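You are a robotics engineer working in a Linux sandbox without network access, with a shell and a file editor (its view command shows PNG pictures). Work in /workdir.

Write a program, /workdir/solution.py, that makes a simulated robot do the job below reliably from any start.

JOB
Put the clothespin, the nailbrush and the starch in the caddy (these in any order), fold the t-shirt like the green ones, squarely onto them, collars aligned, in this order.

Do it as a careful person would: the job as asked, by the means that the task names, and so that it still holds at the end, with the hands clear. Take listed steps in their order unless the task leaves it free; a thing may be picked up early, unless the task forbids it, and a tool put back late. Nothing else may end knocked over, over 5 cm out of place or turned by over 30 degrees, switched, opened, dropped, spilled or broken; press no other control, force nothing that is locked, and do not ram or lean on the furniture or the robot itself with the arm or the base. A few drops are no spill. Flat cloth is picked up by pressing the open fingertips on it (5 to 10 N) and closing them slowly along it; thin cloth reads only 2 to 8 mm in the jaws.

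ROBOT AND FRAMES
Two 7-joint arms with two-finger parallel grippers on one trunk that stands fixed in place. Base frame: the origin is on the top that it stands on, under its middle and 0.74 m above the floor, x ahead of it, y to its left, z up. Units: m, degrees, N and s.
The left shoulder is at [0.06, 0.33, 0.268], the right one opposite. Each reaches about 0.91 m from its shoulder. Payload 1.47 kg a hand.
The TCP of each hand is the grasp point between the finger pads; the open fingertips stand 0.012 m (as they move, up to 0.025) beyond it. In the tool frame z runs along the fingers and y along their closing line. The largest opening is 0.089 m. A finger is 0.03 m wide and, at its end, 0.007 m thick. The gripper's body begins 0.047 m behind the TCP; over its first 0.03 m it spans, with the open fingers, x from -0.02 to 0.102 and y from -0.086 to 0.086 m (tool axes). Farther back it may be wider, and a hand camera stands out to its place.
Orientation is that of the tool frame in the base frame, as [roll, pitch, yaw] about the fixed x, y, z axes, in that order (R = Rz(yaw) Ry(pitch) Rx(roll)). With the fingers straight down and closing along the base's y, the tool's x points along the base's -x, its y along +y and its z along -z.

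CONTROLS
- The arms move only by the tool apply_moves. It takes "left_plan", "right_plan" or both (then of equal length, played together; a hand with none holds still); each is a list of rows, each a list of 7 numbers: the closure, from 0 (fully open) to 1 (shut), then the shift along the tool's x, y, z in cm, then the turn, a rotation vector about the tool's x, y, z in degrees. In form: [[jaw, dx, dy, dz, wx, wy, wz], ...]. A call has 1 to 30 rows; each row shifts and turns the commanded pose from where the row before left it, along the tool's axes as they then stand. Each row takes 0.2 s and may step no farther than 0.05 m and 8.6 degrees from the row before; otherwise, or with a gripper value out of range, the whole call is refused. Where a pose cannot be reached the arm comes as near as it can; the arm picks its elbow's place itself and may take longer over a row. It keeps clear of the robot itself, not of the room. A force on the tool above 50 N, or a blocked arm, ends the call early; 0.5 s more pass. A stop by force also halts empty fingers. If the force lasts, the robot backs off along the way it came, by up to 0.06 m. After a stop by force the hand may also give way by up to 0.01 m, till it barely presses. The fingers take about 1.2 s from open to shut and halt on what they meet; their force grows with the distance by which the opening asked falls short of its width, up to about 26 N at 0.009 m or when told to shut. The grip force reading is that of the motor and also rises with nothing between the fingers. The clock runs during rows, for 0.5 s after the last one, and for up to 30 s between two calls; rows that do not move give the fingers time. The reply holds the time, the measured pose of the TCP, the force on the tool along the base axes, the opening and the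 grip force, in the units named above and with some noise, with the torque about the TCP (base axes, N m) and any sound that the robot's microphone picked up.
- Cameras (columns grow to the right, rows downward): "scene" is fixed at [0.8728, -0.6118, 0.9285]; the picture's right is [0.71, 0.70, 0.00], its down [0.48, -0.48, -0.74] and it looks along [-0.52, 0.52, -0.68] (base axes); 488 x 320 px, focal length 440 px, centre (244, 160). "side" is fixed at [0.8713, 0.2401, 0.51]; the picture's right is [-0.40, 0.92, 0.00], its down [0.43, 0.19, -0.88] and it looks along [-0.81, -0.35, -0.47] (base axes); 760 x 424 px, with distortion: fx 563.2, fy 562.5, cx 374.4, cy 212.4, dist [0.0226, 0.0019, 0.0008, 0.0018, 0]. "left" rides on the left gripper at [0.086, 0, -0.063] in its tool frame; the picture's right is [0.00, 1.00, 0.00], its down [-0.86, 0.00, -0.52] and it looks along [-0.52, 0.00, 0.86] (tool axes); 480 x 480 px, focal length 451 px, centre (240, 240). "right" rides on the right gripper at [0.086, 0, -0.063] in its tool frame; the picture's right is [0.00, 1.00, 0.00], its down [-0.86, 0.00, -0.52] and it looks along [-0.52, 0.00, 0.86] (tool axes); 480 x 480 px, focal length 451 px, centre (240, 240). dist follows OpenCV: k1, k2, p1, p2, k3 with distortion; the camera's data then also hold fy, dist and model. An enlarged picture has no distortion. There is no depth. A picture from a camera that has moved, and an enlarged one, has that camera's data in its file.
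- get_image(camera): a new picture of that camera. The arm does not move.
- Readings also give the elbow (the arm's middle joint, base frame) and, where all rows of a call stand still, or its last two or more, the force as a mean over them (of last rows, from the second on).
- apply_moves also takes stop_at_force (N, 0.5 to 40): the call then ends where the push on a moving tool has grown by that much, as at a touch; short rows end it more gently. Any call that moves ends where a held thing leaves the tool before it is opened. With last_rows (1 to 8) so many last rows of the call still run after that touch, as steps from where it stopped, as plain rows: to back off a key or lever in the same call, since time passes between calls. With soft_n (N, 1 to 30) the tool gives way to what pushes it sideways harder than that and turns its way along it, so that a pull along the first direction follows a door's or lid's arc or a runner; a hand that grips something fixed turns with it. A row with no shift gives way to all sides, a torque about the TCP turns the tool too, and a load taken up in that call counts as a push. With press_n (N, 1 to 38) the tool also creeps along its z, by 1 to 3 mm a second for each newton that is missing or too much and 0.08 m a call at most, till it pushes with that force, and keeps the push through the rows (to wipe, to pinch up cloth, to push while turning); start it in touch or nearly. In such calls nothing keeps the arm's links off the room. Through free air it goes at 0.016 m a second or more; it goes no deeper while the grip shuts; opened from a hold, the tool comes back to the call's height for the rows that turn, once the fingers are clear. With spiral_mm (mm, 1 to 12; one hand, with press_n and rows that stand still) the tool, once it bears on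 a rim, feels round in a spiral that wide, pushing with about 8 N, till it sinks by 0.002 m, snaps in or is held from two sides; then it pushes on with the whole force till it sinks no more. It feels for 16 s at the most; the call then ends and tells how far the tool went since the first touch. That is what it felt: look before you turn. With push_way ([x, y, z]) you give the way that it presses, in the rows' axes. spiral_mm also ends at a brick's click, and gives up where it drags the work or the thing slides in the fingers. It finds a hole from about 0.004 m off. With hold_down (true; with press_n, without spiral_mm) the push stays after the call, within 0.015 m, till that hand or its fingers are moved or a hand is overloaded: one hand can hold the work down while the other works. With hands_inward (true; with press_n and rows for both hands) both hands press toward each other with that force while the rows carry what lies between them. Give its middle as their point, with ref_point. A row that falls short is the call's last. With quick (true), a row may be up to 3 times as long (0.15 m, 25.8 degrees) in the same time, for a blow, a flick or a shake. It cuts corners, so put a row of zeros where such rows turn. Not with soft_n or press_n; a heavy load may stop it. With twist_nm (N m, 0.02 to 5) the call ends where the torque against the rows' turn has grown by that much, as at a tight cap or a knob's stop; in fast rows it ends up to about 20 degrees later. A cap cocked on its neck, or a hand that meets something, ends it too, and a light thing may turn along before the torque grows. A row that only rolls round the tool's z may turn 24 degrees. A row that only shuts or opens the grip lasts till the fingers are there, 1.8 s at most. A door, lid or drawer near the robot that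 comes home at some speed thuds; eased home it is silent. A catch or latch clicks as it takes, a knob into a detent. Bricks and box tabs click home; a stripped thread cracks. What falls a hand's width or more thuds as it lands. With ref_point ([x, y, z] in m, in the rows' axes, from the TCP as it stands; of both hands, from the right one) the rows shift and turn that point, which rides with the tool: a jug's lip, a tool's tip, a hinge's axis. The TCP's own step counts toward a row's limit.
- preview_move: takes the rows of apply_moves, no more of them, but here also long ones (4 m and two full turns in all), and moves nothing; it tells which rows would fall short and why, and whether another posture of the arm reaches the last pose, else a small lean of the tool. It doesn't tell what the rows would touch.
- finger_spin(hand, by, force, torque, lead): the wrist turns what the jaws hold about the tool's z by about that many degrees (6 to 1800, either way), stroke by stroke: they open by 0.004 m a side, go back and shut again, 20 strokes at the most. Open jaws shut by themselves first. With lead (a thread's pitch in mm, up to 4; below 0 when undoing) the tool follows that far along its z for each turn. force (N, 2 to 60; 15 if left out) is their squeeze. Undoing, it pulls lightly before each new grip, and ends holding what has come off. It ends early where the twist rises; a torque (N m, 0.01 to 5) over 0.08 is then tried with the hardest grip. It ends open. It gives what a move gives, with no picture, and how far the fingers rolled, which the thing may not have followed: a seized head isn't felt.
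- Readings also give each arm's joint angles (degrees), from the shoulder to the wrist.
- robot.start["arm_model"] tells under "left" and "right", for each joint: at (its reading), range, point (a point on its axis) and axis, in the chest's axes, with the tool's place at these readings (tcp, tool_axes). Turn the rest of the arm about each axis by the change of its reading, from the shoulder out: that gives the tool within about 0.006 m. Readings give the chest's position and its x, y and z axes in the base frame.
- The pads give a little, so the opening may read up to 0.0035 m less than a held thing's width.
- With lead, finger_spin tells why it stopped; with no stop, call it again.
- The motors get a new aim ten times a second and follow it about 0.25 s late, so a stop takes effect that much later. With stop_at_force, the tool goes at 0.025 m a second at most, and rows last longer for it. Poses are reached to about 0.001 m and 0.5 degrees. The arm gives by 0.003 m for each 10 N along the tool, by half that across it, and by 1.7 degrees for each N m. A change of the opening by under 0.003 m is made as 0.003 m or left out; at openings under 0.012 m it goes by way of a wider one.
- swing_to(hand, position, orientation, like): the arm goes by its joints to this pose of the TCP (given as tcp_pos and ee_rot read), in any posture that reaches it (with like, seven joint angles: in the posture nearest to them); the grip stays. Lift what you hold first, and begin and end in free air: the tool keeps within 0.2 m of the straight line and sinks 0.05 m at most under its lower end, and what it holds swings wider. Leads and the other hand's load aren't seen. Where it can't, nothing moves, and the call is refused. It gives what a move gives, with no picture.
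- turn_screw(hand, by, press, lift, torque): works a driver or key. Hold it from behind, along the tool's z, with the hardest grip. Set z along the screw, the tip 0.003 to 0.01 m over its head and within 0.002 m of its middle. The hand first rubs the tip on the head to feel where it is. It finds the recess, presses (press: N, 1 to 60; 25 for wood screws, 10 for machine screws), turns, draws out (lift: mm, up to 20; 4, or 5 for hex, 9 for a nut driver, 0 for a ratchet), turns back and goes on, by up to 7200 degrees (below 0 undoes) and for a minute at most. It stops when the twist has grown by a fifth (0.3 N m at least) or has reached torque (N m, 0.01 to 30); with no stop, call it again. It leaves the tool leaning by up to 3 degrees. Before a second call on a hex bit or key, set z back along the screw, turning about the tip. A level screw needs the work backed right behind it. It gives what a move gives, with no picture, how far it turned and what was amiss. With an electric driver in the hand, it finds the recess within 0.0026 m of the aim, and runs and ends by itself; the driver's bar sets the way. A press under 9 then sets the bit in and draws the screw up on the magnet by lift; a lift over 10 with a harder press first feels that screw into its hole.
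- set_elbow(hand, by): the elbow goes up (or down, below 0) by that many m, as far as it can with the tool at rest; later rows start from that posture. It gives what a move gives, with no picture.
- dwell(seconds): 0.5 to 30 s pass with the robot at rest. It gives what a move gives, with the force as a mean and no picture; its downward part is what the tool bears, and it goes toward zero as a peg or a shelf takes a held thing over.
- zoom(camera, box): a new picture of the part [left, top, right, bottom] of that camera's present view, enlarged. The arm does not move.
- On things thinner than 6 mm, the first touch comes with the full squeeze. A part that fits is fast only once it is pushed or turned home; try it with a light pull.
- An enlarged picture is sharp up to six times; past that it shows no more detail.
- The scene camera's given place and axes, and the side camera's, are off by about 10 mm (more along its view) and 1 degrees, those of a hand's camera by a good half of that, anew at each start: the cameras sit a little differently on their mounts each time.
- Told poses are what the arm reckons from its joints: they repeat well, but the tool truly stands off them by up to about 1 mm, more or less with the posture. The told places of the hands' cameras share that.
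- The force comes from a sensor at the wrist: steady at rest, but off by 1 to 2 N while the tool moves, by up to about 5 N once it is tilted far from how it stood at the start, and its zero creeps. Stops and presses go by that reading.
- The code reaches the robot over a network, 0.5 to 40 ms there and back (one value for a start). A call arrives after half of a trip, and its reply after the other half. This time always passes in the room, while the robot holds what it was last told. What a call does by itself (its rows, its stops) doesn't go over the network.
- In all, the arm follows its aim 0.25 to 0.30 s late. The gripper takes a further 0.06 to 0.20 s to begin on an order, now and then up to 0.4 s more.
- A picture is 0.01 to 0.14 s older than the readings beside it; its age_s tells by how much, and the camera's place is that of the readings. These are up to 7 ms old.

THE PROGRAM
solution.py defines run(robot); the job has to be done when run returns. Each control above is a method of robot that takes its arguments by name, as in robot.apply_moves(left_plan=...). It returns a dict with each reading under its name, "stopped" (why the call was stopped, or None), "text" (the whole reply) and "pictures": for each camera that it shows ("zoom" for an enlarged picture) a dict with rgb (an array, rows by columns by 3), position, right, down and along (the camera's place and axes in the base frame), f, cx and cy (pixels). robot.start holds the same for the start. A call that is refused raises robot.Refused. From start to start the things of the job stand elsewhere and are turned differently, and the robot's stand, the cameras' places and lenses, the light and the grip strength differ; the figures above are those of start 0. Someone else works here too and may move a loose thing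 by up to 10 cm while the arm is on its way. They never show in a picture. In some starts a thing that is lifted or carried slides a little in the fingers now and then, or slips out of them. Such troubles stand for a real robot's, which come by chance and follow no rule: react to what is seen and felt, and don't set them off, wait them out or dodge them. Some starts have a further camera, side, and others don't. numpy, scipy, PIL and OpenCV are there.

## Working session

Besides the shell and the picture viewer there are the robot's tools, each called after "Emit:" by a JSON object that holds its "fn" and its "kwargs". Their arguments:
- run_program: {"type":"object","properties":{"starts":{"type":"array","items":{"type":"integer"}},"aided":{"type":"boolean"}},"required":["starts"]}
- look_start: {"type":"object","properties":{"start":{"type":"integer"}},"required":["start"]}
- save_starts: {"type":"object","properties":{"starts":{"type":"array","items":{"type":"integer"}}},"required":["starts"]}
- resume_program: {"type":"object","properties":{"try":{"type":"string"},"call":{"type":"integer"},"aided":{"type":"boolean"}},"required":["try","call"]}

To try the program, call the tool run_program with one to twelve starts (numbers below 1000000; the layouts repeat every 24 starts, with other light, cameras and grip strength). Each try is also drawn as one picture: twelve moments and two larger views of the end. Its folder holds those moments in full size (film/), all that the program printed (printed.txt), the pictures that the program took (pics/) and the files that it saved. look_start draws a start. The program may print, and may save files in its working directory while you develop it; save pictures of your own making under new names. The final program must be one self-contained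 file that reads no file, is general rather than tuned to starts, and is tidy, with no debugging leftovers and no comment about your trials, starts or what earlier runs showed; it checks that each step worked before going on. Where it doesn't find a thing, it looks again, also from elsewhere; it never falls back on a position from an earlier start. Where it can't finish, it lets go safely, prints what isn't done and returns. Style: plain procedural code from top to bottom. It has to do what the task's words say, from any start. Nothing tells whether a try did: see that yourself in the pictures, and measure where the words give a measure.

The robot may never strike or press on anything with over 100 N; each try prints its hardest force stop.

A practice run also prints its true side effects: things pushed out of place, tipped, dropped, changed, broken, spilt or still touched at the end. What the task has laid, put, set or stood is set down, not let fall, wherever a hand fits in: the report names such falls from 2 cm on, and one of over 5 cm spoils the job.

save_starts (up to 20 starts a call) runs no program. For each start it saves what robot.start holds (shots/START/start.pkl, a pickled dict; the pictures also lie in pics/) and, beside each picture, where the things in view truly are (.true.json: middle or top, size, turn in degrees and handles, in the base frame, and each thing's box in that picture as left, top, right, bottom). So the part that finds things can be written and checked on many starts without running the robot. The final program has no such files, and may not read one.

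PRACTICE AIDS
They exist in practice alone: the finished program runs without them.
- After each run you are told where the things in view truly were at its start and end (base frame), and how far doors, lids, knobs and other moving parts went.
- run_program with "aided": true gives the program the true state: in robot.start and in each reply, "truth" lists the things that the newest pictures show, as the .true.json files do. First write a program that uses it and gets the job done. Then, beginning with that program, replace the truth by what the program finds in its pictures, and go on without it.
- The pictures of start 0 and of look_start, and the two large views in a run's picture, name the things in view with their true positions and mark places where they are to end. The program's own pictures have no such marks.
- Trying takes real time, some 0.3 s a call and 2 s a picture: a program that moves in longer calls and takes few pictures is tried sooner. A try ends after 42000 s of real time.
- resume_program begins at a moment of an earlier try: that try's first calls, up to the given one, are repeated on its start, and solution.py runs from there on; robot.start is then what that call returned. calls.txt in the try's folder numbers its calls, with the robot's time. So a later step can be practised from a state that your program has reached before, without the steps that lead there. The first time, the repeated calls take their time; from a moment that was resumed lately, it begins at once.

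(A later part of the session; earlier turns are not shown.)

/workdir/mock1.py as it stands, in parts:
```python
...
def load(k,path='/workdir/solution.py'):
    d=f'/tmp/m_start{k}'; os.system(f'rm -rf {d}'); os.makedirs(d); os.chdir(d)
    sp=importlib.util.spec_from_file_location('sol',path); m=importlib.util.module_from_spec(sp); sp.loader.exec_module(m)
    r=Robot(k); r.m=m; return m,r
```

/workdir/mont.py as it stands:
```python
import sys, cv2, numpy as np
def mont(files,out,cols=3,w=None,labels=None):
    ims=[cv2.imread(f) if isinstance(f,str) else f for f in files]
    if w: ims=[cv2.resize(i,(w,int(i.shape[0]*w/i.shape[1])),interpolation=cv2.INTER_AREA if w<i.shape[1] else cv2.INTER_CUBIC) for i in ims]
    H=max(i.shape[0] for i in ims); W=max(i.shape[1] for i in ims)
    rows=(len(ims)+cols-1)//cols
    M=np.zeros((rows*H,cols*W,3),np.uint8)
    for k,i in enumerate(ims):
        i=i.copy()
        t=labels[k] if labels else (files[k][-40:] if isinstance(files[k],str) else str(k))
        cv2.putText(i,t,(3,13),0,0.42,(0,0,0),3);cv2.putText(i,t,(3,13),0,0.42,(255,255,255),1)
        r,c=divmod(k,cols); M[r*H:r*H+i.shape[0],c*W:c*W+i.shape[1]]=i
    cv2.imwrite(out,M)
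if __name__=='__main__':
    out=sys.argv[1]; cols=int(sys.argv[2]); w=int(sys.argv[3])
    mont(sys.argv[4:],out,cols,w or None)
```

```bash
cd /workdir && cat src/f_cloth.py src/x008.py
```

```text
# ---------------------------------------------------------------- handling cloth

JAWS = 0.034  # the opening for a pinch
INSET = 0.014  # a pinch's middle lies this far inside the cloth's edge
PILE_TOP = 0.042


def holding(hand):
    return state["opening"][hand] == 0 and opening_of(hand) > 0.0005


def pinch(poses, force=6):
    """Come down on the cloth from above, press the open fingertips on it and close them."""
    carry({hand: changed(poses[hand], 0.11) if hand in poses else parked(hand) for hand in HANDS
           if hand in poses or not holding(hand)}, step=0.13)
    carry(poses)
    plans = {hand + "_plan": [[1 - pose[6] / MAX_OPENING] + [0] * 6] * 2 + [[1] + [0] * 6] for hand, pose in poses.items()}
    state["readings"] = state["robot"].apply_moves(**plans, press_n=force)
    state["opening"].update({hand: 0 for hand in poses})
    report(state["readings"], list(poses), 3)  # DEV
    if not all(map(holding, poses)):
        release(poses)
        raise NotDone("a pinch missed the cloth")


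def release(hands, shift=(0, 0)):
    """Open the fingers a little and draw them back out of the cloth."""
    opened = {hand: changed(pose_now(hand), opening=max(0.026, opening_of(hand) + 0.018)) for hand in hands}
    back = {hand: changed(pose, 0.03, shift=shift - 0.03 * attitude(pose).apply([0, 0, 1])[:2])
            for hand, pose in opened.items()}
    move(opened, back, {hand: changed(pose, 0.08) for hand, pose in back.items()})


def abreast(frame, along, z, span, lean=0):
    """Poses of both shut hands side by side across a frame, their cameras turned inward."""
    apart = np.clip(250 * (0.25 - span), 0, 20)
    return {hand: pose_at(hand, placed(frame, (along, side * span / 2)), z, frame[2] + 180 - 90 * side, 0,
                          (lean, -side * apart) @ axes_of(frame))
            for hand, side in zip(HANDS, (1, -1))}


def tension():
    pull = np.subtract(state["readings"]["right_ft_force"], state["readings"]["left_ft_force"])
    return pull @ unit(tips_now(LEFT) - tips_now(RIGHT)) / 2


def stretch(frame, along, z, span, most):
    """Part the hands until the cloth between them is taut. Gives the span at which it just is."""
    slack = tension()
    while span < most:
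        span = min(span + 0.03, most)
        carry(abreast(frame, along, z, span))
        if tension() > slack + 0.9:
            return span - 0.015
    return span


def overview():
    """The shirt from high above the place where it is worked on."""
    work = state["work"]
    move({LEFT: eye_pose(LEFT, placed(work, (0.24, 0.03)), 0.66, work[2] + 90), RIGHT: parked(RIGHT)}, step=0.13)
    raise_elbows()
    view = look(LEFT)
    t = truth(); log("truth", t and (t["own_corners"], t["neck"], t["lies_open"], t["top_z"]))  # DEV
    return view, shirt_outline(view)


# ---------------------------------------------------------------- spreading the shirt

def lay_by_ends(outline, corner):
    """Hang the shirt by a corner, take its lowest point too, stretch it and lay it down: that bares the hem."""
    work, inward = state["work"], inward_at(outline, corner)[0]
    point, yaw = corner + 0.016 * inward, angle_of(inward)
    pinch({RIGHT: pinch_pose(RIGHT, point, 0.01, yaw + half_turns(RIGHT, [(point, yaw)]), JAWS)})
    top, middle, low = placed(work, [(0.26, 0.13), (0.255, 0.05), (0.245, -0.13)])
    way, yaw = unit(top - low), work[2] + 270
    carry({RIGHT: changed(pose_now(RIGHT), 0.15)}, {RIGHT: pose_at(RIGHT, top, 0.54, yaw, 0)}, step=0.1)
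    carry({RIGHT: pose_at(RIGHT, middle, 0.43, yaw, 0)},
          {RIGHT: pose_at(RIGHT, low, 0.24, yaw, 0, 15 * way), LEFT: eye_pose(LEFT, top, 0.5, work[2] + 90)})
    tail = shirt_outline(look(LEFT))
    if tail is None or (tail @ way).max() < low @ way + 0.03:
        raise NotDone("no end of the shirt trails on the table")
    tail = tail[np.argsort(-np.linalg.norm(tail - (low - 0.1 * way), axis=1) * ((tail - low) @ way > 0))]
    point = tail[0] + 0.016 * unit(tail[np.linalg.norm(tail - tail[0], axis=1) < 0.03].mean(0) - tail[0])
    t = truth(); log("tail", tail[0].round(3), t and t["own_corners"])  # DEV
    short = max(0, 0.17 - distance(point, low))
    carry({RIGHT: pose_at(RIGHT, low - short * way, 0.24 - short, yaw, 0, 25 * way)})
    pinch({LEFT: pinch_pose(LEFT, point, 0.008, angle_of(point - low + 0.1 * way), JAWS)})
    carry({LEFT: changed(pose_now(LEFT), 0.12, shift=0.04 * way)}, abreast(work, 0.39, 0.38, 0.31), step=0.08)
    span = stretch(work, 0.39, 0.38, 0.31, 0.5)
    log("span", span)  # DEV
    carry(*(abreast(work, along, z, min(span, most)) for along, z, most in
            ((0.33, 0.29, 0.5), (0.19, 0.17, 0.37), (0.08, 0.07, 0.32), (0.035, 0.016, 0.28))))
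    release(HANDS)


def lay_by_hem(start, end):
    """Hang the shirt by the hem's corners and draw it onto the table toward the robot, the collar trailing."""
    work, along = state["work"], unit(end - start)
    ends = [start + 0.018 * along + 0.012 * left_of(along), end - 0.018 * along + 0.012 * left_of(along)]
    right, left = sorted(ends, key=lambda point: in_frame(work, point)[1])
    span = distance(left, right)
    taken = np.append((left + right) / 2, (angle_of(left - right) + 90 - work[2]) % 360 - 180 + work[2])
    apart = np.clip(250 * (0.25 - span), 0, 20)
    pinch({LEFT: pinch_pose(LEFT, left, 0.006, taken[2] + 90, JAWS, -apart),
           RIGHT: pinch_pose(RIGHT, right, 0.006, taken[2] + 270, JAWS, -apart)})
    path = V["lay"]
    hung = np.append(placed(work, (path[0][0], 0)), work[2])
    carry(*(abreast(taken + (hung - taken) * share, 0, z, span)
            for share, z in ((0, 0.08), (0.25, 0.24), (0.6, 0.4), (1, path[0][1]))), step=0.07)
    if span < 0.262:
        span = stretch(hung, 0, path[0][1], span, 0.278)
    watch([*hung[:2], 0.25], 0.35, "held")  # DEV
    carry(*(abreast(work, along, z, span, lean) for along, z, lean in path[1:]), step=V["speed"])
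    release(HANDS, -0.012 * direction(work[2]))


def flat_frame(outline):
    """The shirt's frame if its body and collar lie spread out at the working place, else None."""
    frame, gap = fit_frame(outline, FLAT, state["work"])
    body = covered_share(outline, frame, (0.035, 0.35), (-0.135, 0.135))
    collar = covered_share(outline, frame, (0.35, 0.39), (-0.07, 0.07))
    log("flat", frame.round(3), "work", state["work"].round(3), "gap", round(gap, 4), "body", body, "collar", collar)  # DEV
    near = distance(frame, state["work"]) < 0.06 and abs(frame[2] - state["work"][2]) < 15
    return frame if near and body > 0.92 and collar > 0.7 else None


# ---------------------------------------------------------------- folding

def fold_over(crease, way, end_height, turns=(0, 0)):
    """Carry the pinched points on arcs across the crease, which runs through a point at right angles to the way."""
    taken = {hand: (tips_now(hand)[:2], pose_now(hand)[3]) for hand in HANDS}
    legs = []
    for share in np.linspace(0, 1, 8)[1:]:
        legs.append({})
        for (hand, (point, yaw)), turn in zip(taken.items(), turns):
            radius = (crease - point) @ way
            z = 0.008 + (end_height - 0.008) * share + V["arc"] * radius * np.sin(np.pi * share)
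            legs[-1][hand] = pose_at(hand, point + radius * (1 - np.cos(np.pi * share)) * way, z,
                                     yaw + turn * share, 0, -V["lean"] * share * way)
    carry(*legs)
    release(HANDS)


def fold_side(outline, frame, side):
    """Fold a side of the face-down shirt in, with its sleeve."""
    near, far = HANDS[::side]
    outward = side * direction(frame[2] + 90)
    sleeve = outline[in_frame(frame, outline)[:, 0] > 0.22]
    points = {near: last_inside(outline, placed(frame, (0.05, 0)), outward) - INSET * outward,
              far: sleeve[np.argmax(sleeve @ outward)] - 0.017 * outward}
    log("side", side, {h: in_frame(frame, p).round(3).tolist() for h, p in points.items()})  # DEV
    pinch({hand: pinch_pose(hand, point, 0.006, frame[2] + 180, JAWS) for hand, point in points.items()})
    fold_over(frame[:2] + V["crease"] * outward, -outward, 0.016)


def fold_across(outline, frame):
    """Fold the hem's end of the strip over toward the collar."""
    poses = {}
    for hand, side in zip(HANDS, (1, -1)):
        outward = direction(frame[2] + 135 * side)
        corner = outline[np.argmax(outline @ outward)]
        poses[hand] = pinch_pose(hand, corner - 0.017 * outward, 0.008, frame[2] + 180 + 45 * side, JAWS)
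        log("corner", in_frame(frame, corner).round(3))  # DEV
    pinch(poses)
    fold_over(placed(frame, (0.19, 0)), direction(frame[2]), 0.022, (40, -40))


def refit(outline, frame, sides):
    shape = evenly(FLAT, 0.005)
    shape[:, 1] = shape[:, 1].clip(-0.094 if -1 in sides else -1, 0.094)
    frame, gap = fit_frame(outline, shape, frame)
    local = in_frame(frame, evenly(outline, 0.002))  # DEV
    bins = [local[np.abs(local[:, 0] - s) < 0.02, 1] for s in np.arange(0.03, 0.4, 0.04)]  # DEV
    log("refit", frame.round(3), round(gap, 4), "s", local[:, 0].min().round(3), local[:, 0].max().round(3), [(int(b.min() * 1000), int(b.max() * 1000)) for b in bins if len(b)])  # DEV
    return frame


# ---------------------------------------------------------------- onto the pile

# The way of the fingertips as they lay the hanging shirt down: how far from the pile's spine toward its
# collar, how high over its top, and how far they lean.
LAYING = [(0.225, 0.235, 0), (0.2, 0.19, 3), (0.145, 0.15, 12), (0.075, 0.085, 22), (0.028, 0.036, 28), (0.008, 0.016, 30)]


def put_on_pile(outline, frame):
    """Lift the folded shirt by its spine and lay it on the pile like a page, so that its front comes up."""
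    pile, ahead = state["pile"]["frame"], direction(frame[2])
    middle = box_along(outline, ahead)[0]
    point = last_inside(outline, middle, -ahead) + V["inset"] * ahead
    turn = (pile[2] - frame[2]) % 360 - 180
    above = placed(pile, (LAYING[0][0], 0))
    yaw = frame[2] + 90
    yaw += half_turns(LEFT, [(point, yaw), (above, yaw + turn), (pile[:2], yaw + turn)])
    pinch({LEFT: pinch_pose(LEFT, point, 0.014, yaw, V["jaws"])}, force=8)
    look(LEFT)  # DEV
    height, lifted = PILE_TOP + LAYING[0][1], point + 0.12 * ahead
    carry({LEFT: pose_at(LEFT, point + 0.025 * ahead, 0.08, yaw, 0)}, {LEFT: pose_at(LEFT, lifted, height, yaw, 0)},
          *({LEFT: pose_at(LEFT, spot, height, yaw + turn * share, 0)} for spot, share in round_shoulder(LEFT, lifted, above)))
    watch([*above, 0.15], 0.22, "over")  # DEV
    carry(*({LEFT: pose_at(LEFT, placed(pile, (along, 0)), PILE_TOP + z, yaw + turn, 0, lean * direction(pile[2]))}
            for along, z, lean in LAYING), step=0.035)
    release([LEFT])


V = {}
def two_hand(outline, frame):
    pile, ahead = state["pile"]["frame"], direction(frame[2]); m, length, width = box_along(outline, ahead)
    half = min(width, 0.2) / 2 - 0.02
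    pts = {h: last_inside(outline, m + s * half * left_of(ahead), -ahead) + V["inset"] * ahead for h, s in zip(HANDS, (1, -1))}
    def poses(f, z, lean=0):
        return {h: pose_at(h, placed(f, (0, s * half)), z, f[2] + 270, 0, np.array([-lean, t]) @ axes_of(f)) for h, s, t in zip(HANDS, (1, -1), (-8, 12))}
    for off in np.arange(0, 0.4, 0.02):
        try:
            legs = [poses(np.append(placed(pile, (along, off)), pile[2] % 360 - 180), (PILE_TOP if off < 0.17 else 0) + z, lean * 0.7) for along, z, lean in LAYING]
        except NotDone: continue
        if max(np.linalg.norm(l[RIGHT][4:6]) for l in legs) < V["most"] and min(distance(l[RIGHT], SHOULDER[LEFT]) for l in legs) > 0.15: break
    else: return None
    log("offset", off)
    pinch({h: pinch_pose(h, pts[h], 0.014, frame[2] + 270, V["jaws"], t) for h, t in zip(HANDS, (8, -12))}, 8)
    f0 = np.append(sum(pts.values()) / 2, frame[2]); f1 = np.append(placed(f0, (0.1, 0)), frame[2]); f2 = np.append(placed(pile, (LAYING[0][0], off)), pile[2] % 360 - 180)
    H = PILE_TOP + LAYING[0][1]
    carry(poses(f0 + (f1 - f0) * 0.25, 0.08), poses(f1, H), *[poses(f1 + (f2 - f1) * k / 4, H) for k in (1, 2, 3, 4)])
    watch([*f2[:2], 0.15], 0.22, "over")
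    carry(*legs, step=0.035); release(HANDS)
    now = pose_now(RIGHT); move({RIGHT: changed(now, 0.05, shift=(0.05, -0.2))}, {RIGHT: parked(RIGHT)}, step=0.12)
    return off
def result():
    pile = state["pile"]["frame"]; o = shirt_outline(look_down(LEFT, state["pile"]["middle"], 0.5), PILE_TOP + 0.01)
    l = in_frame(pile, o); f, gap = fit_frame(o, FOLDED, pile)
    log("result", l.min(0).round(3), l.max(0).round(3), "fill", round(area_of(o) / np.prod(np.ptp(l, axis=0)), 3), "fit", in_frame(pile, f[:2]).round(3), round(f[2] - pile[2], 1), round(gap, 4), truth())
    watch([*state["pile"]["middle"], 0.04], 0.17)
    return o
def drag(o):
    pile = state["pile"]["frame"]; m, length, width = box_along(o, direction(pile[2])); way = direction(pile[2] - 90)
    p = last_inside(o, m, way) - V["inset"] * way; shift = placed(pile, (0.112, -0.094)) - V["inset"] * way - p + 0.008 * way
    on = abs(in_frame(pile, p)[1]) < 0.094; yaw = pile[2]; yaw += half_turns(LEFT, [(p, yaw), (p + shift, yaw)])
    pinch({LEFT: pinch_pose(LEFT, p, (PILE_TOP if on else 0) + 0.02, yaw, V["jaws"])}, 6)
    carry({LEFT: pose_at(LEFT, p + (0.2 * shift if on else 0), PILE_TOP + (0.025 if on else 0.06), yaw, 0)}, {LEFT: pose_at(LEFT, p + shift * 0.85, PILE_TOP + 0.025, yaw, 0)}, {LEFT: pose_at(LEFT, p + shift, PILE_TOP + 0.012, yaw, 0)}, step=0.025)
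    release([LEFT])
LAYS = {"A": [(0.54, 0.46, 0), (0.49, 0.37, 0), (0.33, 0.22, 0), (0.15, 0.08, 5), (0.06, 0.03, 10), (0.02, 0.014, 10)],
        "B": [(0.5, 0.47, 0), (0.41, 0.41, 0), (0.25, 0.26, 0), (0.12, 0.11, 5), (0.05, 0.035, 10), (0.02, 0.014, 10)]}
def recover():
    work = state["work"]; hands = [h for h in HANDS if holding(h)]
    if len(hands) == 2: move(abreast(work, 0.3, 0.3, 0.25), abreast(work, 0.15, 0.05, 0.25))
    elif hands:
        h = hands[0]; yaw = pose_now(h)[3]; other = HANDS[h == LEFT]
        move({other: changed(pose_now(other), 0.05)}, {other: parked(other)}, step=0.1)
        move({h: pose_at(h, placed(work, (0.25, 0.05)), 0.45, yaw, 0)}, {h: pose_at(h, placed(work, (0.2, 0)), 0.06, yaw, 0)})
    if hands: release(hands)
def run(robot):
    state.update(robot=robot, readings=robot.start, opening={h: MAX_OPENING for h in HANDS}, mount={h: np.zeros(6) for h in HANDS}, greys={h: np.zeros((0, 3)) for h in HANDS}); keep_truth(robot.start)
    k = startno() // 24 % 12; t0 = time.time()
    V.update(lay=LAYS["AB"[k % 2]], speed=0.045, arc=(0.8, 0.65)[k // 2 % 2], lean=25, crease=(0.104, 0.098)[k // 4 % 2], hands=(1, 2, 1)[k % 3], most=(60, 40)[k // 6])
    V.update([dict(inset=0.014, jaws=0.04), dict(inset=0.02, jaws=0.06)][k // 3 % 2])
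    log(k, V)
    try:
        tag("survey"); survey()
        tag("items"); log("failed", fill_caddy(), look_at_caddy())
        tag("room"); state["work"], shift = plan_room(0.04); log("room", state["work"].round(3), shift.round(3), state["caddy"]["middle"].round(3), truth("caddy"))
        if np.linalg.norm(shift) > 0.008:
            slide_caddy(shift); log(look_at_caddy()); state["work"] = plan_room(0)[0]; log("room", state["work"].round(3), state["caddy"]["middle"].round(3), truth("caddy"))
        if QUICK:
            tag("heap"); view, outline = overview(); log(free_corners(view, outline)[0]); look_at_pile([state["pile"]["middle"]]); travel(LEFT, parked(LEFT)); return
        hems = 0
        for i in range(6):
            tag(f"o{i}"); view, outline = overview()
            frame = flat_frame(outline) if i else None
            if frame is not None: break
            if time.time() - t0 > 4500: return
            hem = find_hem(view, outline) if i and hems < 2 else None
            try:
                if hem is None: hems = 0; tag(f"ends{i}"); lay_by_ends(outline, free_corners(view, outline)[0])
                else: hems += 1; tag(f"hem{i}"); lay_by_hem(*hem)
            except NotDone as e: log("NOTDONE", e); recover()
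            V["lay"] = LAYS["AB"[(k + hems) % 2]]
        log("print", shows_print(view))
        for sides in ((1,), (1, -1)):
            tag(f"side{len(sides)}")
            for _ in range(2):
                try: fold_side(outline, frame, sides[-1]); break
                except NotDone as e: log("NOTDONE", e); release(HANDS); view, outline = overview()
            view, outline = overview(); frame = refit(outline, frame, sides)
        tag("cross")
        for _ in range(2):
            try: fold_across(outline, frame); break
            except NotDone as e: log("NOTDONE", e); release(HANDS); view, outline = overview()
        view, outline = overview(); outline = shirt_outline(view, 0.01); l = in_frame(frame, outline); log("bundle", l.min(0).round(3), l.max(0).round(3)); watch([*outline.mean(0), 0.02], 0.17)
        tag("move"); off = two_hand(outline, frame) if V["hands"] == 2 else None
        if off is None: put_on_pile(outline, frame)
        tag("end"); o = result()
        if off: tag("drag"); drag(o); result()
    except Exception:
        log(traceback.format_exc())
```

```bash
cd /workdir && cat mock1.py; echo ------; cat /tmp/m7.py; echo ------; cat kin.py off.py show.py; python3 -c "
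import pickle
p=pickle.load(open('places.pkl','rb')); print(type(p), list(p)[:3]); k=list(p)[0]; print(p[k] if isinstance(p,dict) else k)
p=pickle.load(open('layouts.pkl','rb')); print(type(p)); print(p[0])"
```

```text
# kinematic mock with a drawn scene and a capsule model
import pickle,sys,os,numpy as np,cv2,importlib.util,traceback
from scipy.spatial.transform import Rotation as Rot
SH={'left':np.array([0.06,0.33,0.268]),'right':np.array([0.06,-0.33,0.268])}
def caps(h,p,R):
    z=R.apply([0,0,1]); fl=p-0.247*z; f=fl-SH[h]; u=f-(f@z)*z; w=fl-0.076*u/np.linalg.norm(u); d=w-SH[h]; D=np.linalg.norm(d)
    e=np.arcsin(d[2]/D)+np.arccos(np.clip((D*D-0.0346)/(0.595*D),-1,1)); r=d[:2]/np.linalg.norm(d[:2]); el=SH[h]+0.298*np.r_[r*np.cos(e),np.sin(e)]
    cam=p+R.apply([0.08,0,-0.075]); y=R.apply([0,0.03,0])
    return D,el,[('base',SH[h]*[1,1,0],SH[h],0.06),('upper',SH[h],el,0.055),('fore',el,w,0.047),('wrist',w,fl,0.047),('hand',fl-0.03*z,p-0.15*z,0.045),('grip',p-0.08*z+y,p-0.08*z-y,0.035),('cam',cam,cam-0.02*z,0.025),('finger',p-0.04*z,p+0.015*z,0.015)]
def seg(a,b,c,d):
    t=np.linspace(0,1,12)[:,None]; return np.linalg.norm((a+(b-a)*t)[:,None]-(c+(d-c)*t)[None],axis=2).min()
def gap(A,B):
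    return min((seg(a[1],a[2],b[1],b[2])-a[3]-b[3],a[0],b[0]) for a in A for b in B)
MASTC=[('mast',np.array([-0.03,0,0]),np.array([-0.03,0,0.09]),0.065),('pole',np.array([-0.04,0,0.09]),np.array([-0.06,0,0.8]),0.02)]
COL=dict(yellow=(205,170,45),pile=(55,125,65),caddy=(190,60,45),starch=(55,85,170),nailbrush=(170,130,85),clothespin=(225,135,160),sun=(240,90,45))
def rectp(c,yaw,a,b):
    u=np.array([np.cos(np.radians(yaw)),np.sin(np.radians(yaw))]); v=np.array([-u[1],u[0]])
    return np.array([c[:2]+i*a/2*u+j*b/2*v for i,j in((1,1),(1,-1),(-1,-1),(-1,1))])
class Robot:
    class Refused(Exception): pass
    def __init__(s,n):
        s.start=pickle.load(open(f'/workdir/shots/{n%24 if n%24<20 else 0}/start.pkl','rb')); s.L=pickle.load(open('/workdir/layouts.pkl','rb'))[n%24]
        s.r={k:v for k,v in s.start.items() if k not in('pictures','arm_model')}; s.t=0; s.T=[]; s.note=''; s.hook=lambda r:None
        g=lambda k,d:s.L.get(k,d); c=g('caddy',dict(centre=[.285,-.185],yaw=90)); p=g('folded green t-shirt',dict(centre=[.39,.6],yaw=75))
        s.scene={'caddy':(rectp(np.array(c['centre']),c['yaw'],.135,.15),.042),'pile':(rectp(np.array(p['centre']),p['yaw'],.189,.225),.036)}
        for k in('starch','nailbrush','clothespin'): t=s.L[k]; s.scene[k]=(rectp(np.array(t['centre']),t['yaw'],*t['size'][:2]),t['size'][2]/2)
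        s.scene['yellow']=(np.array(s.L['yellow t-shirt']['centre'][:2])+np.array([[.05,-.105],[.09,0],[.06,.08],[-.02,.1],[-.09,.08],[-.04,-.07]]),.01)
        s.edge=0.5; s.warned=set()
    def warn(s,*a):
        k=(s.m.state.get('tag'),)+a[:-1]
        if k not in s.warned: s.warned.add(k); print('  WARN',*k,a[-1])
    def apply_moves(s,**kw):
        hs=[h for h in SH if h+'_plan' in kw]; n=len(kw[hs[0]+'_plan']); assert 1<=n<=30 and all(len(kw[h+'_plan'])==n for h in hs); f=3 if kw.get('quick') else 1
        P={h:(np.array(s.r[h+'_tcp_pos']),Rot.from_euler('xyz',s.r[h+'_ee_rot'],degrees=True)) for h in SH}; worst=(1,)
        for i in range(n):
            for h in hs:
                r=kw[h+'_plan'][i]; p,R=P[h]; q=s.r[h+'_joint angles']=list(s.r[h+'_joint angles'])
                assert 0<=r[0]<=1 and np.linalg.norm(r[1:4])<=5*f and np.linalg.norm(r[4:])<=8.6*f,r
                def azyaw(p,R):
                    z=R.apply([0,0,1]); l=Rot.align_vectors([z],[[0,0,-1]])[0]; x=(l.inv()*R).apply([-1,0,0]); w=p-0.247*z*0
                    return np.degrees(np.arctan2(x[1],x[0])-np.arctan2(w[1]-SH[h][1],w[0]-0.06))
                a=azyaw(p,R); p=p+R.apply(r[1:4])/100; R=R*Rot.from_rotvec(r[4:],degrees=True); P[h]=p,R
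                q[6]+=((azyaw(p,R)-a+180)%360-180)*(1 if h=='left' else -1)
                if abs(q[6])>168: s.warn('J7',h,(round(q[6]),p.round(2)))
                s.r[h+'_opening']=max(0.089*(1-r[0]),0.02 if s.m.state.get('tag')=='items' else 0.004)
            C={h:caps(h,*P[h]) for h in SH}
            for h in hs:
                if C[h][0]>0.632 or C[h][0]<0.115: s.warn('D',h,(round(C[h][0],3),P[h][0].round(2)))
                if C[h][1][0]<(-0.12 if h=='left' else -0.08): s.warn('elbow',h,(C[h][1].round(2),P[h][0].round(2)))
                g=min(gap(C[h][2][3:],MASTC),gap(C[h][2][4:],C[h][2][:1]))
                if g[0]<0.015: s.warn('near',h,g[1],g[2],(round(g[0],3),P[h][0].round(2)))
            worst=min(worst,gap(C['left'][2],C['right'][2])+(P['left'][0].round(2).tolist(),P['right'][0].round(2).tolist()))
        if worst[0]<0.03: s.warn('arms',worst[1],worst[2],(round(worst[0],3),worst[3:]))
        for h in hs: s.r[h+'_tcp_pos']=P[h][0].tolist(); s.r[h+'_ee_rot']=P[h][1].as_euler('xyz',degrees=True).tolist()
        d=P['left'][0]-P['right'][0]; F=max(0,np.linalg.norm(d)-0.34)*60*d/np.linalg.norm(d); s.r['left_ft_force']=(-F).round(1).tolist(); s.r['right_ft_force']=F.round(1).tolist()
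        s.t+=0.5+0.2*n; s.r['time_s']=round(s.t,1); s.r['stopped']=None; s.r['text']=''
        return dict(s.r,pictures={})
    def get_image(s,camera):
        s.hook(s); h=camera; R=Rot.from_euler('xyz',s.r[h+'_ee_rot'],degrees=True); c=s.r[h+'_tcp_pos']+R.apply([0.086,0,-0.063]); k=np.radians(31)
        A=R.apply([[0,1,0],[-np.cos(k),0,-np.sin(k)],[-np.sin(k),0,np.cos(k)]]); im=np.zeros((480,480,3),'u1'); im[:]=(160,85,75)
        v,u=np.mgrid[:480,:480]; d=np.dstack([(u-239.5)/451,(v-239.5)/451,0*u+1])@A; xy=c[:2]+d[...,:2]*c[2]/np.maximum(-d[...,2:],1e-3)
        im[(xy[...,0]<s.edge)&(xy[...,0]>s.edge-.7)&(xy[...,1]>-.6)&(xy[...,1]<.8)]=(122,144,160)
        for k,(poly,z) in s.scene.items():
            d=(np.c_[poly,np.full(len(poly),z)]-c)@A.T
            if d[:,2].min()>0.01: cv2.fillPoly(im,[np.int32((d[:,:2]/d[:,2:]*451+239.5)*16)],COL[k.rstrip('0123456789')],cv2.LINE_AA,4)
        return dict(pictures={h:dict(rgb=im,position=c,right=A[0],down=A[1],along=A[2],f=451.,cx=240.,cy=240.)},truth=s.T)
    def zoom(s,camera,box): return dict(pictures={},truth=s.T)
    def preview_move(s,**kw): return dict(text='fine')
    def dwell(s,seconds): s.t+=seconds; return dict(s.r,pictures={},truth=s.T)
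def load(k,path='/workdir/solution.py'):
    d=f'/tmp/m_start{k}'; os.system(f'rm -rf {d}'); os.makedirs(d); os.chdir(d)
    sp=importlib.util.spec_from_file_location('sol',path); m=importlib.util.module_from_spec(sp); sp.loader.exec_module(m)
    r=Robot(k); r.m=m; return m,r
------
import sys; sys.path.insert(0,'/workdir')
from mock1 import *
T=np.array([(.053,0),(.253,.113),(.2,.197),(.161,.185),(.156,.425),(-.156,.425),(-.161,.185),(-.2,.197),(-.253,.113),(-.053,0)])
def hook(s):
    m=s.m; tag=m.state['tag']; O=m.V['O']; a=m.direction(73); n=-m.left_of(a); k=m.startno()//24%12
    def put(P,corners):
        s.scene['yellow']=(P,0.005); s.T=[dict(name='yellow t-shirt',centre=[*P.mean(0),0],own_corners=np.c_[corners,np.zeros(4)].round(3).tolist(),neck=[0,0,0],lies_open=0,top_z=0)]
    F=lambda q:O+np.array(q)@np.array([n,a])
    if tag in('survey',): put(s.scene['yellow'][0],np.zeros((4,2)))
    if tag=='tail':
        sd=1 if k%2==0 else -1; b=m.V['mid']+(-0.02,-0.17*sd); put(b+np.array([(-.04,0),(.04,0),(.09,.14*sd),(.05,.19*sd),(0,.14*sd)]),np.zeros((4,2)))
    if tag=='s1':
        e=m.V['end1']; g=m.direction(167); l=m.direction(77); P=np.array([e-.3*g-.156*l,e-.3*g+.156*l,e+.18*l,e-.18*l]); put(P,P if k%2==0 else P[[1,0,3,2]])
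    if tag[0]=='c' and tag!='cross':
        C=F([(-.03,.425),(.156,.425),(.253,.113),(.06,.113)]); put(F(np.maximum(T,[-.092,-1])),C if (k%2==0 or tag=='c1') else C[[1,0,3,2]])
    if tag=='foldb': put(F([(.053,0),(.094,.024),(.094,.425),(-.094,.425),(-.094,.024),(-.053,0)]),np.zeros((4,2)))
    if tag=='cross': put(F([(.094,.22),(.094,.44),(-.094,.44),(-.094,.22)]),np.zeros((4,2)))
    if tag=='end': put(s.scene['pile'][0],np.zeros((4,2)))
for k in map(int,sys.argv[1:]):
    m,r=load(k); r.hook=hook; m.calibrate=lambda v:0; print(k); m.run(r); print('  t',round(r.t)); os.system("grep -A12 Traceback log.txt")
------
import numpy as np,pickle
from scipy.spatial.transform import Rotation as Rot
M=pickle.load(open('/workdir/shots/0/start.pkl','rb'))['arm_model']
CH=np.array([0,0,0.268])
def rod(a,t):
    K=np.array([[0,-a[2],a[1]],[a[2],0,-a[0]],[-a[1],a[0],0]]); return np.eye(3)+np.sin(t)*K+(1-np.cos(t))*K@K
def fk(h,q):
    m=M[h]; R=np.eye(3); t=np.zeros(3); P=[];A=[]
    for i in range(7):
        p=R@m['point'][i]+t; a=R@m['axis'][i]; a/=np.linalg.norm(a); P.append(p+CH);A.append(a)
        Q=rod(a,np.radians(q[i]-m['at'][i])); R=Q@R; t=Q@(t-p)+p
    return R@m['tcp']+t+CH, R@np.array(m['tool_axes']).T, np.array(P),np.array(A)
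if __name__=='__main__':
    for h in M:
        p,R,P,A=fk(h,np.zeros(7)); print(h,p.round(3),R.round(2),P.round(3),A.round(2),sep='\n')
# offline access to the program's functions
import pickle,glob,sys,numpy as np,cv2
def prog(*parts):
    ns={}; exec(''.join(open('/workdir/src/'+p).read() for p in parts),ns); ns['log']=lambda *a:None; return ns
def viewof(ns,f):
    r=pickle.load(open(f,'rb')); k,p=list(r['pictures'].items())[0]; h=k if k in('left','right') else 'left' if f.endswith('left.pkl') else 'right'
    ns['state']['mount']=r.get('mount') or {x:np.zeros(6) for x in('left','right')}
    d=f.rsplit('/',1)[0]
    if ns.get('dir')!=d: ns['dir']=d; ns['state']['greys']={x:np.zeros((0,3)) for x in('left','right')}
    v=dict(p,hand=h); v['masks']=ns['colour_masks'](h,v['rgb']); v['truth']={t['name']:t for t in r.get('truth') or []}; return v
#!/usr/bin/env python3
# usage: show.py out cols width pattern...   (patterns relative to runs/)
import sys,glob,pickle,cv2,numpy as np
from mont import mont
def img(f):
    r=pickle.load(open(f,'rb')); return np.ascontiguousarray(list(r['pictures'].values())[0]['rgb'][...,::-1])
def square(i,w):
    s=w/max(i.shape[:2]); return cv2.resize(i,None,fx=s,fy=s,interpolation=cv2.INTER_AREA if s<1 else cv2.INTER_CUBIC)
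if __name__=='__main__':
    fs=[f for p in sys.argv[4:] for f in sorted(glob.glob('runs/'+p+'.pkl'))]
    mont([square(img(f),int(sys.argv[3])) for f in fs],'view/'+sys.argv[1]+'.png',int(sys.argv[2]),None,[f.split('start')[1][:-4] for f in fs]); print(len(fs))
<class 'dict'> [0, 1, 2]
{'table': array([[ 0.4816648 ,  0.83878565],
       [ 0.08105426,  0.841052  ],
       [-0.03098706,  0.7629364 ],
       [-0.10124534,  0.2159796 ],
       [-0.06876722, -0.42194524],
       [ 0.03953847, -0.44816577],
       [ 0.353751  , -0.4489551 ],
       [ 0.4817122 , -0.44500256],
       [ 0.4856109 ,  0.42593414]], dtype=float32), 'caddy': {'middle': array([ 0.18899699, -0.18386385]), 'axis': array([-9.99999895e-01,  4.58196850e-04]), 'outline': array([[ 0.13912454, -0.11845978],
       [ 0.13784072, -0.11973997],
       [ 0.13655853, -0.11973937],
       [ 0.13527633, -0.11973878],
       [ 0.13399411, -0.11973819],
       [ 0.13271187, -0.11973759],
       [ 0.13142961, -0.119737  ],
       [ 0.13014733, -0.1197364 ],
       [ 0.12886504, -0.11973581],
       [ 0.12758273, -0.11973522],
       [ 0.1263004 , -0.11973462],
       [ 0.12501806, -0.11973403],
       [ 0.12373569, -0.11973344],
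       [ 0.12245152, -0.12101376],
       [ 0.12116911, -0.12101317],
       [ 0.11988486, -0.12229354],
       [ 0.11860058, -0.12357395],
       [ 0.11731626, -0.1248544 ],
       [ 0.11731442, -0.12613544],
       [ 0.11731258, -0.1274165 ],
       [ 0.11602819, -0.12869705],
       [ 0.11602634, -0.12997816],
       [ 0.11602449, -0.1312593 ],
       [ 0.11602264, -0.13254045],
       [ 0.11602079, -0.13382163],
       [ 0.11601894, -0.13510284],
       [ 0.11601709, -0.13638406],
       [ 0.11601524, -0.13766531],
       [ 0.11601339, -0.13894658],
       [ 0.11601154, -0.14022787],
       [ 0.11600969, -0.14150918],
       [ 0.11600783, -0.14279051],
       [ 0.11600598, -0.14407187],
       [ 0.11600413, -0.14535325],
       [ 0.11600228, -0.14663465],
       [ 0.11600043, -0.14791608],
       [ 0.11599858, -0.14919752],
       [ 0.11599673, -0.15047899],
       [ 0.11599488, -0.15176048],
       [ 0.11599303, -0.15304199],
       [ 0.11599118, -0.15432353],
       [ 0.11598932, -0.15560508],
       [ 0.11598747, -0.15688666],
       [ 0.11598562, -0.15816826],
       [ 0.11598377, -0.15944989],
       [ 0.11598192, -0.16073153],
       [ 0.11598007, -0.1620132 ],
       [ 0.11597822, -0.16329489],
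       [ 0.11597637, -0.1645766 ],
       [ 0.11597451, -0.16585834],
       [ 0.11597266, -0.16714009],
       [ 0.11597081, -0.16842187],
       [ 0.11596896, -0.16970367],
       [ 0.11596711, -0.17098549],
       [ 0.11596526, -0.17226734],
       [ 0.1159634 , -0.17354921],
       [ 0.11596155, -0.1748311 ],
       [ 0.1159597 , -0.17611301],
       [ 0.11595785, -0.17739494],
       [ 0.115956  , -0.1786769 ],
       [ 0.11595415, -0.17995887],
       [ 0.11595229, -0.18124087],
       [ 0.11595044, -0.1825229 ],
       [ 0.11594859, -0.18380494],
       [ 0.11594674, -0.18508701],
       [ 0.11594489, -0.1863691 ],
       [ 0.11594304, -0.18765121],
       [ 0.11594118, -0.18893334],
       [ 0.11593933, -0.1902155 ],
       [ 0.11593748, -0.19149767],
       [ 0.11593563, -0.19277987],
       [ 0.11593377, -0.1940621 ],
       [ 0.11593192, -0.19534434],
       [ 0.11593007, -0.19662661],
       [ 0.11592822, -0.1979089 ],
       [ 0.11592637, -0.19919121],
       [ 0.11592451, -0.20047354],
       [ 0.11592266, -0.20175589],
       [ 0.11592081, -0.20303827],
       [ 0.11591896, -0.20432067],
       [ 0.1159171 , -0.20560309],
       [ 0.11591525, -0.20688554],
       [ 0.1159134 , -0.208168  ],
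       [ 0.11591155, -0.20945049],
       [ 0.11590969, -0.210733  ],
       [ 0.11590784, -0.21201553],
       [ 0.11590599, -0.21329809],
       [ 0.11590414, -0.21458067],
       [ 0.11590228, -0.21586326],
       [ 0.11590043, -0.21714589],
       [ 0.11589858, -0.21842853],
       [ 0.11589673, -0.2197112 ],
       [ 0.11589487, -0.22099388],
       [ 0.11589302, -0.22227659],
       [ 0.11589117, -0.22355933],
       [ 0.11588931, -0.22484208],
       [ 0.11588746, -0.22612486],
       [ 0.11588561, -0.22740766],
       [ 0.11588376, -0.22869048],
       [ 0.1158819 , -0.22997332],
       [ 0.11588005, -0.23125619],
       [ 0.1158782 , -0.23253907],
       [ 0.11587634, -0.23382198],
       [ 0.11587449, -0.23510492],
       [ 0.11587264, -0.23638787],
       [ 0.11587078, -0.23767085],
       [ 0.11586893, -0.23895385],
       [ 0.11715059, -0.24023663],
       [ 0.11714875, -0.24151967],
       [ 0.11843042, -0.24280247],
       [ 0.11842859, -0.24408554],
       [ 0.11971028, -0.24536836],
       [ 0.12099198, -0.24665119],
       [ 0.12227368, -0.24793402],
       [ 0.12355717, -0.24793373],
       [ 0.12484065, -0.24793345],
       [ 0.12612234, -0.24921626],
       [ 0.12740579, -0.24921597],
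       [ 0.12868922, -0.24921567],
       [ 0.12997264, -0.24921538],
       [ 0.13125603, -0.24921508],
       [ 0.13253941, -0.24921478],
       [ 0.13382277, -0.24921449],
       [ 0.13510612, -0.24921419],
       [ 0.13638945, -0.24921389],
       [ 0.13767275, -0.2492136 ],
       [ 0.13895604, -0.2492133 ],
       [ 0.14023932, -0.249213  ],
       [ 0.14152257, -0.24921271],
       [ 0.14280581, -0.24921241],
       [ 0.14408903, -0.24921212],
       [ 0.14537224, -0.24921182],
       [ 0.14665542, -0.24921152],
       [ 0.14793859, -0.24921123],
       [ 0.14922174, -0.24921093],
       [ 0.15050487, -0.24921063],
       [ 0.15178799, -0.24921034],
       [ 0.15307108, -0.24921004],
       [ 0.15435416, -0.24920974],
       [ 0.15563722, -0.24920945],
       [ 0.15692027, -0.24920915],
       [ 0.15820329, -0.24920886],
       [ 0.1594863 , -0.24920856],
       [ 0.16076929, -0.24920826],
       [ 0.16205227, -0.24920797],
       [ 0.16333522, -0.24920767],
       [ 0.16461816, -0.24920737],
       [ 0.16590108, -0.24920708],
       [ 0.16718398, -0.24920678],
       [ 0.16846687, -0.24920649],
       [ 0.16974974, -0.24920619],
       [ 0.17103259, -0.24920589],
       [ 0.17231542, -0.2492056 ],
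       [ 0.17359823, -0.2492053 ],
       [ 0.17488103, -0.249205  ],
       [ 0.17616381, -0.24920471],
       [ 0.17744657, -0.24920441],
       [ 0.17872932, -0.24920412],
       [ 0.18001204, -0.24920382],
       [ 0.18129475, -0.24920352],
       [ 0.18257744, -0.24920323],
       [ 0.18386012, -0.24920293],
       [ 0.18514277, -0.24920263],
       [ 0.18642541, -0.24920234],
       [ 0.18770803, -0.24920204],
       [ 0.18899063, -0.24920175],
       [ 0.19027322, -0.24920145],
       [ 0.19155579, -0.24920115],
       [ 0.19283834, -0.24920086],
       [ 0.19412087, -0.24920056],
       [ 0.19540338, -0.24920027],
       [ 0.19668588, -0.24919997],
       [ 0.19796836, -0.24919967],
       [ 0.19925082, -0.24919938],
       [ 0.20053327, -0.24919908],
       [ 0.20181569, -0.24919878],
       [ 0.2030981 , -0.24919849],
       [ 0.20438049, -0.24919819],
       [ 0.20566287, -0.2491979 ],
       [ 0.20694522, -0.2491976 ],
       [ 0.20822756, -0.2491973 ],
       [ 0.20950988, -0.24919701],
       [ 0.21079218, -0.24919671],
       [ 0.21207447, -0.24919642],
       [ 0.21335674, -0.24919612],
       [ 0.21463899, -0.24919582],
       [ 0.21592122, -0.24919553],
       [ 0.21720344, -0.24919523],
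       [ 0.21848563, -0.24919493],
       [ 0.21976781, -0.24919464],
       [ 0.22104997, -0.24919434],
       [ 0.22233212, -0.24919405],
       [ 0.22361425, -0.24919375],
       [ 0.22489635, -0.24919345],
       [ 0.22617845, -0.24919316],
       [ 0.22746052, -0.24919286],
       [ 0.22874258, -0.24919257],
       [ 0.23002462, -0.24919227],
       [ 0.23130664, -0.24919197],
       [ 0.23258864, -0.24919168],
       [ 0.23387063, -0.24919138],
       [ 0.23515259, -0.24919109],
       [ 0.23643454, -0.24919079],
       [ 0.23771648, -0.24919049],
       [ 0.23899839, -0.2491902 ],
       [ 0.24028029, -0.2491899 ],
       [ 0.24156217, -0.24918961],
       [ 0.24284403, -0.24918931],
       [ 0.24412588, -0.24918901],
       [ 0.2454077 , -0.24918872],
       [ 0.24668951, -0.24918842],
       [ 0.24797131, -0.24918813],
       [ 0.24925308, -0.24918783],
       [ 0.25053552, -0.24790528],
       [ 0.25181725, -0.247905  ],
       [ 0.25309896, -0.24790471],
       [ 0.25438131, -0.24662222],
       [ 0.25566362, -0.24533977],
       [ 0.25694588, -0.24405736],
       [ 0.25822811, -0.24277499],
       [ 0.25822873, -0.24149291],
       [ 0.25951091, -0.24021061],
       [ 0.25951152, -0.23892858],
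       [ 0.26079365, -0.23764635],
       [ 0.26079424, -0.23636437],
       [ 0.26207632, -0.23508221],
       [ 0.26207691, -0.23380028],
       [ 0.26207749, -0.23251838],
       [ 0.26207808, -0.2312365 ],
       [ 0.26207867, -0.22995464],
       [ 0.26207926, -0.2286728 ],
       [ 0.26207984, -0.22739098],
       [ 0.26208043, -0.22610919],
       [ 0.26208102, -0.22482742],
       [ 0.26208161, -0.22354567],
       [ 0.26208219, -0.22226394],
       [ 0.26208278, -0.22098224],
       [ 0.26208337, -0.21970055],
       [ 0.26208396, -0.21841889],
       [ 0.26208454, -0.21713725],
       [ 0.26208513, -0.21585564],
       [ 0.26208572, -0.21457404],
       [ 0.26208631, -0.21329247],
       [ 0.26208689, -0.21201092],
       [ 0.26208748, -0.21072939],
       [ 0.26208807, -0.20944789],
       [ 0.26208866, -0.2081664 ],
       [ 0.26208924, -0.20688494],
       [ 0.26208983, -0.2056035 ],
       [ 0.26209042, -0.20432208],
       [ 0.26209101, -0.20304069],
       [ 0.26209159, -0.20175932],
       [ 0.26209218, -0.20047797],
       [ 0.26209277, -0.19919664],
       [ 0.26209335, -0.19791533],
       [ 0.26209394, -0.19663405],
       [ 0.26209453, -0.19535279],
       [ 0.26209512, -0.19407155],
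       [ 0.2620957 , -0.19279033],
       [ 0.26209629, -0.19150913],
       [ 0.26209688, -0.19022796],
       [ 0.26209747, -0.18894681],
       [ 0.26209805, -0.18766568],
       [ 0.26209864, -0.18638457],
       [ 0.26209923, -0.18510349],
       [ 0.26209981, -0.18382242],
       [ 0.2621004 , -0.18254138],
       [ 0.26210099, -0.18126036],
       [ 0.26210158, -0.17997937],
       [ 0.26210216, -0.17869839],
       [ 0.26210275, -0.17741744],
       [ 0.26210334, -0.17613651],
       [ 0.26210392, -0.1748556 ],
       [ 0.26210451, -0.17357472],
       [ 0.2621051 , -0.17229386],
       [ 0.26210569, -0.17101301],
       [ 0.26210627, -0.1697322 ],
       [ 0.26210686, -0.1684514 ],
       [ 0.26210745, -0.16717062],
       [ 0.26210803, -0.16588987],
       [ 0.26210862, -0.16460914],
       [ 0.26210921, -0.16332843],
       [ 0.2621098 , -0.16204774],
       [ 0.26211038, -0.16076708],
       [ 0.26211097, -0.15948644],
       [ 0.26211156, -0.15820582],
       [ 0.26211214, -0.15692522],
       [ 0.26211273, -0.15564465],
       [ 0.26211332, -0.15436409],
       [ 0.2621139 , -0.15308356],
       [ 0.26211449, -0.15180305],
       [ 0.26211508, -0.15052256],
       [ 0.26211567, -0.1492421 ],
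       [ 0.26211625, -0.14796166],
       [ 0.26211684, -0.14668124],
       [ 0.26211743, -0.14540084],
       [ 0.26211801, -0.14412046],
       [ 0.2621186 , -0.14284011],
       [ 0.26211919, -0.14155977],
       [ 0.26211977, -0.14027946],
       [ 0.26212036, -0.13899918],
       [ 0.26212095, -0.13771891],
       [ 0.26212153, -0.13643867],
       [ 0.26212212, -0.13515844],
       [ 0.26212271, -0.13387824],
       [ 0.26212329, -0.13259807],
       [ 0.26212388, -0.13131791],
       [ 0.26212447, -0.13003778],
       [ 0.26212505, -0.12875767],
       [ 0.2608451 , -0.12747704],
       [ 0.25956514, -0.12619641],
       [ 0.25956575, -0.12491635],
       [ 0.25828581, -0.12363575],
       [ 0.25700588, -0.12235514],
       [ 0.25572595, -0.12107455],
       [ 0.25444537, -0.12107396],
       [ 0.25316544, -0.11979336],
       [ 0.25188483, -0.11979277],
       [ 0.25060421, -0.11979217],
       [ 0.24932358, -0.11979158],
       [ 0.24804292, -0.11979099],
       [ 0.24676225, -0.1197904 ],
       [ 0.24548156, -0.1197898 ],
       [ 0.24420085, -0.11978921],
       [ 0.24292012, -0.11978862],
       [ 0.24163938, -0.11978802],
       [ 0.24035939, -0.11850735],
       [ 0.23907863, -0.11850675],
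       [ 0.23779784, -0.11850614],
       [ 0.23651704, -0.11850554],
       [ 0.23523622, -0.11850494],
       [ 0.23395538, -0.11850434],
       [ 0.23267453, -0.11850374],
       [ 0.23139365, -0.11850313],
       [ 0.23011276, -0.11850253],
       [ 0.22883186, -0.11850193],
       [ 0.22755093, -0.11850133],
       [ 0.22626999, -0.11850073],
       [ 0.22498903, -0.11850013],
       [ 0.22370805, -0.11849952],
       [ 0.22242705, -0.11849892],
       [ 0.22114604, -0.11849832],
       [ 0.21986501, -0.11849772],
       [ 0.21858396, -0.11849712],
       [ 0.21730289, -0.11849651],
       [ 0.21602181, -0.11849591],
       [ 0.2147407 , -0.11849531],
       [ 0.21345959, -0.11849471],
       [ 0.21217845, -0.11849411],
       [ 0.21089729, -0.1184935 ],
       [ 0.20961612, -0.1184929 ],
       [ 0.20833493, -0.1184923 ],
       [ 0.20705372, -0.1184917 ],
       [ 0.2057725 , -0.1184911 ],
       [ 0.20449126, -0.11849049],
       [ 0.20321   , -0.11848989],
       [ 0.20192872, -0.11848929],
       [ 0.20064742, -0.11848869],
       [ 0.19936611, -0.11848809],
       [ 0.19808478, -0.11848748],
       [ 0.19680343, -0.11848688],
       [ 0.19552207, -0.11848628],
       [ 0.19424068, -0.11848568],
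       [ 0.19295928, -0.11848508],
       [ 0.19167786, -0.11848447],
       [ 0.19039643, -0.11848387],
       [ 0.18911497, -0.11848327],
       [ 0.1878335 , -0.11848267],
       [ 0.18655201, -0.11848207],
       [ 0.18527051, -0.11848146],
       [ 0.18398898, -0.11848086],
       [ 0.18270744, -0.11848026],
       [ 0.18142588, -0.11847966],
       [ 0.18014431, -0.11847906],
       [ 0.17886271, -0.11847845],
       [ 0.1775811 , -0.11847785],
       [ 0.17629947, -0.11847725],
       [ 0.17501782, -0.11847665],
       [ 0.17373616, -0.11847604],
       [ 0.17245447, -0.11847544],
       [ 0.17117277, -0.11847484],
       [ 0.16989106, -0.11847424],
       [ 0.16860932, -0.11847364],
       [ 0.16732757, -0.11847303],
       [ 0.1660458 , -0.11847243],
       [ 0.16476401, -0.11847183],
       [ 0.1634822 , -0.11847123],
       [ 0.16220038, -0.11847062],
       [ 0.16091854, -0.11847002],
       [ 0.15963668, -0.11846942],
       [ 0.1583548 , -0.11846882],
       [ 0.15707291, -0.11846821],
       [ 0.155791  , -0.11846761],
       [ 0.15450907, -0.11846701],
       [ 0.15322712, -0.11846641],
       [ 0.15194516, -0.11846581],
       [ 0.15066317, -0.1184652 ],
       [ 0.14938117, -0.1184646 ],
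       [ 0.14809916, -0.118464  ],
       [ 0.14681712, -0.1184634 ],
       [ 0.14553507, -0.11846279],
       [ 0.144253  , -0.11846219],
       [ 0.14297091, -0.11846159],
       [ 0.1416888 , -0.11846099],
       [ 0.14040668, -0.11846038]]), 'misfit': np.float64(0.00423757353465018)}, 'shift': array([ 0.00652668, -0.02629276]), 'pile': {'middle': array([0.17601698, 0.51556578]), 'axis': array([0.99686733, 0.07909184]), 'outline': array([[0.11505211, 0.41927564],
       [0.11635156, 0.42056595],
       [0.11764809, 0.42056273],
       ...,
       [0.1111623 , 0.41928527],
       [0.11245893, 0.41928206],
       [0.11375554, 0.41927885]], shape=(543, 2)), 'misfit': np.float64(0.0066666676572542105)}, 'pf': array([  0.28574806,   0.51014401, 179.79471541]), 'frame': array([ 0.07904831,  0.02544271, 13.79682302])}
<class 'dict'>
{'clothespin': {'name': 'clothespin', 'centre': [0.404, 0.022, 0.008], 'size': [0.085, 0.022, 0.016], 'yaw': 105.0, 'tilt': 0, 'foot_top_z': [0.0, 0.016], 'box': [0, 32, 105, 89]}, 'line caddy': {'name': 'line caddy', 'top': [0.185, -0.185, 0.004], 'size': [0.129, 0.144], 'yaw': 90.0}, 'nailbrush': {'name': 'nailbrush', 'centre': [0.392, -0.254, 0.012], 'size': [0.078, 0.03, 0.024], 'yaw': -92.0, 'tilt': 0, 'foot_top_z': [0.0, 0.024]}, 'starch': {'name': 'starch', 'centre': [0.319, -0.129, 0.013], 'size': [0.066, 0.036, 0.026], 'yaw': -165.0, 'tilt': 0, 'foot_top_z': [0.0, 0.026]}, 'yellow t-shirt': {'name': 'yellow t-shirt', 'centre': [0.254, 0.124, 0.024], 'corners': [[0.171, 0.206, 0.002], [0.228, 0.004, 0.027], [0.33, 0.019, 0.012], [0.292, 0.223, 0.011]], 'top_z': 0.068, 'own_corners': [[0.257, 0.093, 0.001], [0.272, 0.113, 0.001], [0.239, 0.176, 0.001], [0.332, 0.096, 0.007]], 'lies_open': 0.23, 'neck': [0.194, 0.133, 0.01], 'box': [150, 0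, 197, 13]}, 'caddy': {'name': 'caddy', 'centre': [0.185, -0.185, 0.021], 'size': [0.135, 0.15, 0.042], 'yaw': 90.0, 'tilt': 0, 'foot_top_z': [0.0, 0.042]}, 'folded green t-shirt': {'name': 'folded green t-shirt', 'centre': [0.167, 0.512, 0.031], 'size': [0.189, 0.229, 0.021], 'yaw': 95.0, 'tilt': 0, 'foot_top_z': [0.021, 0.042]}}
```

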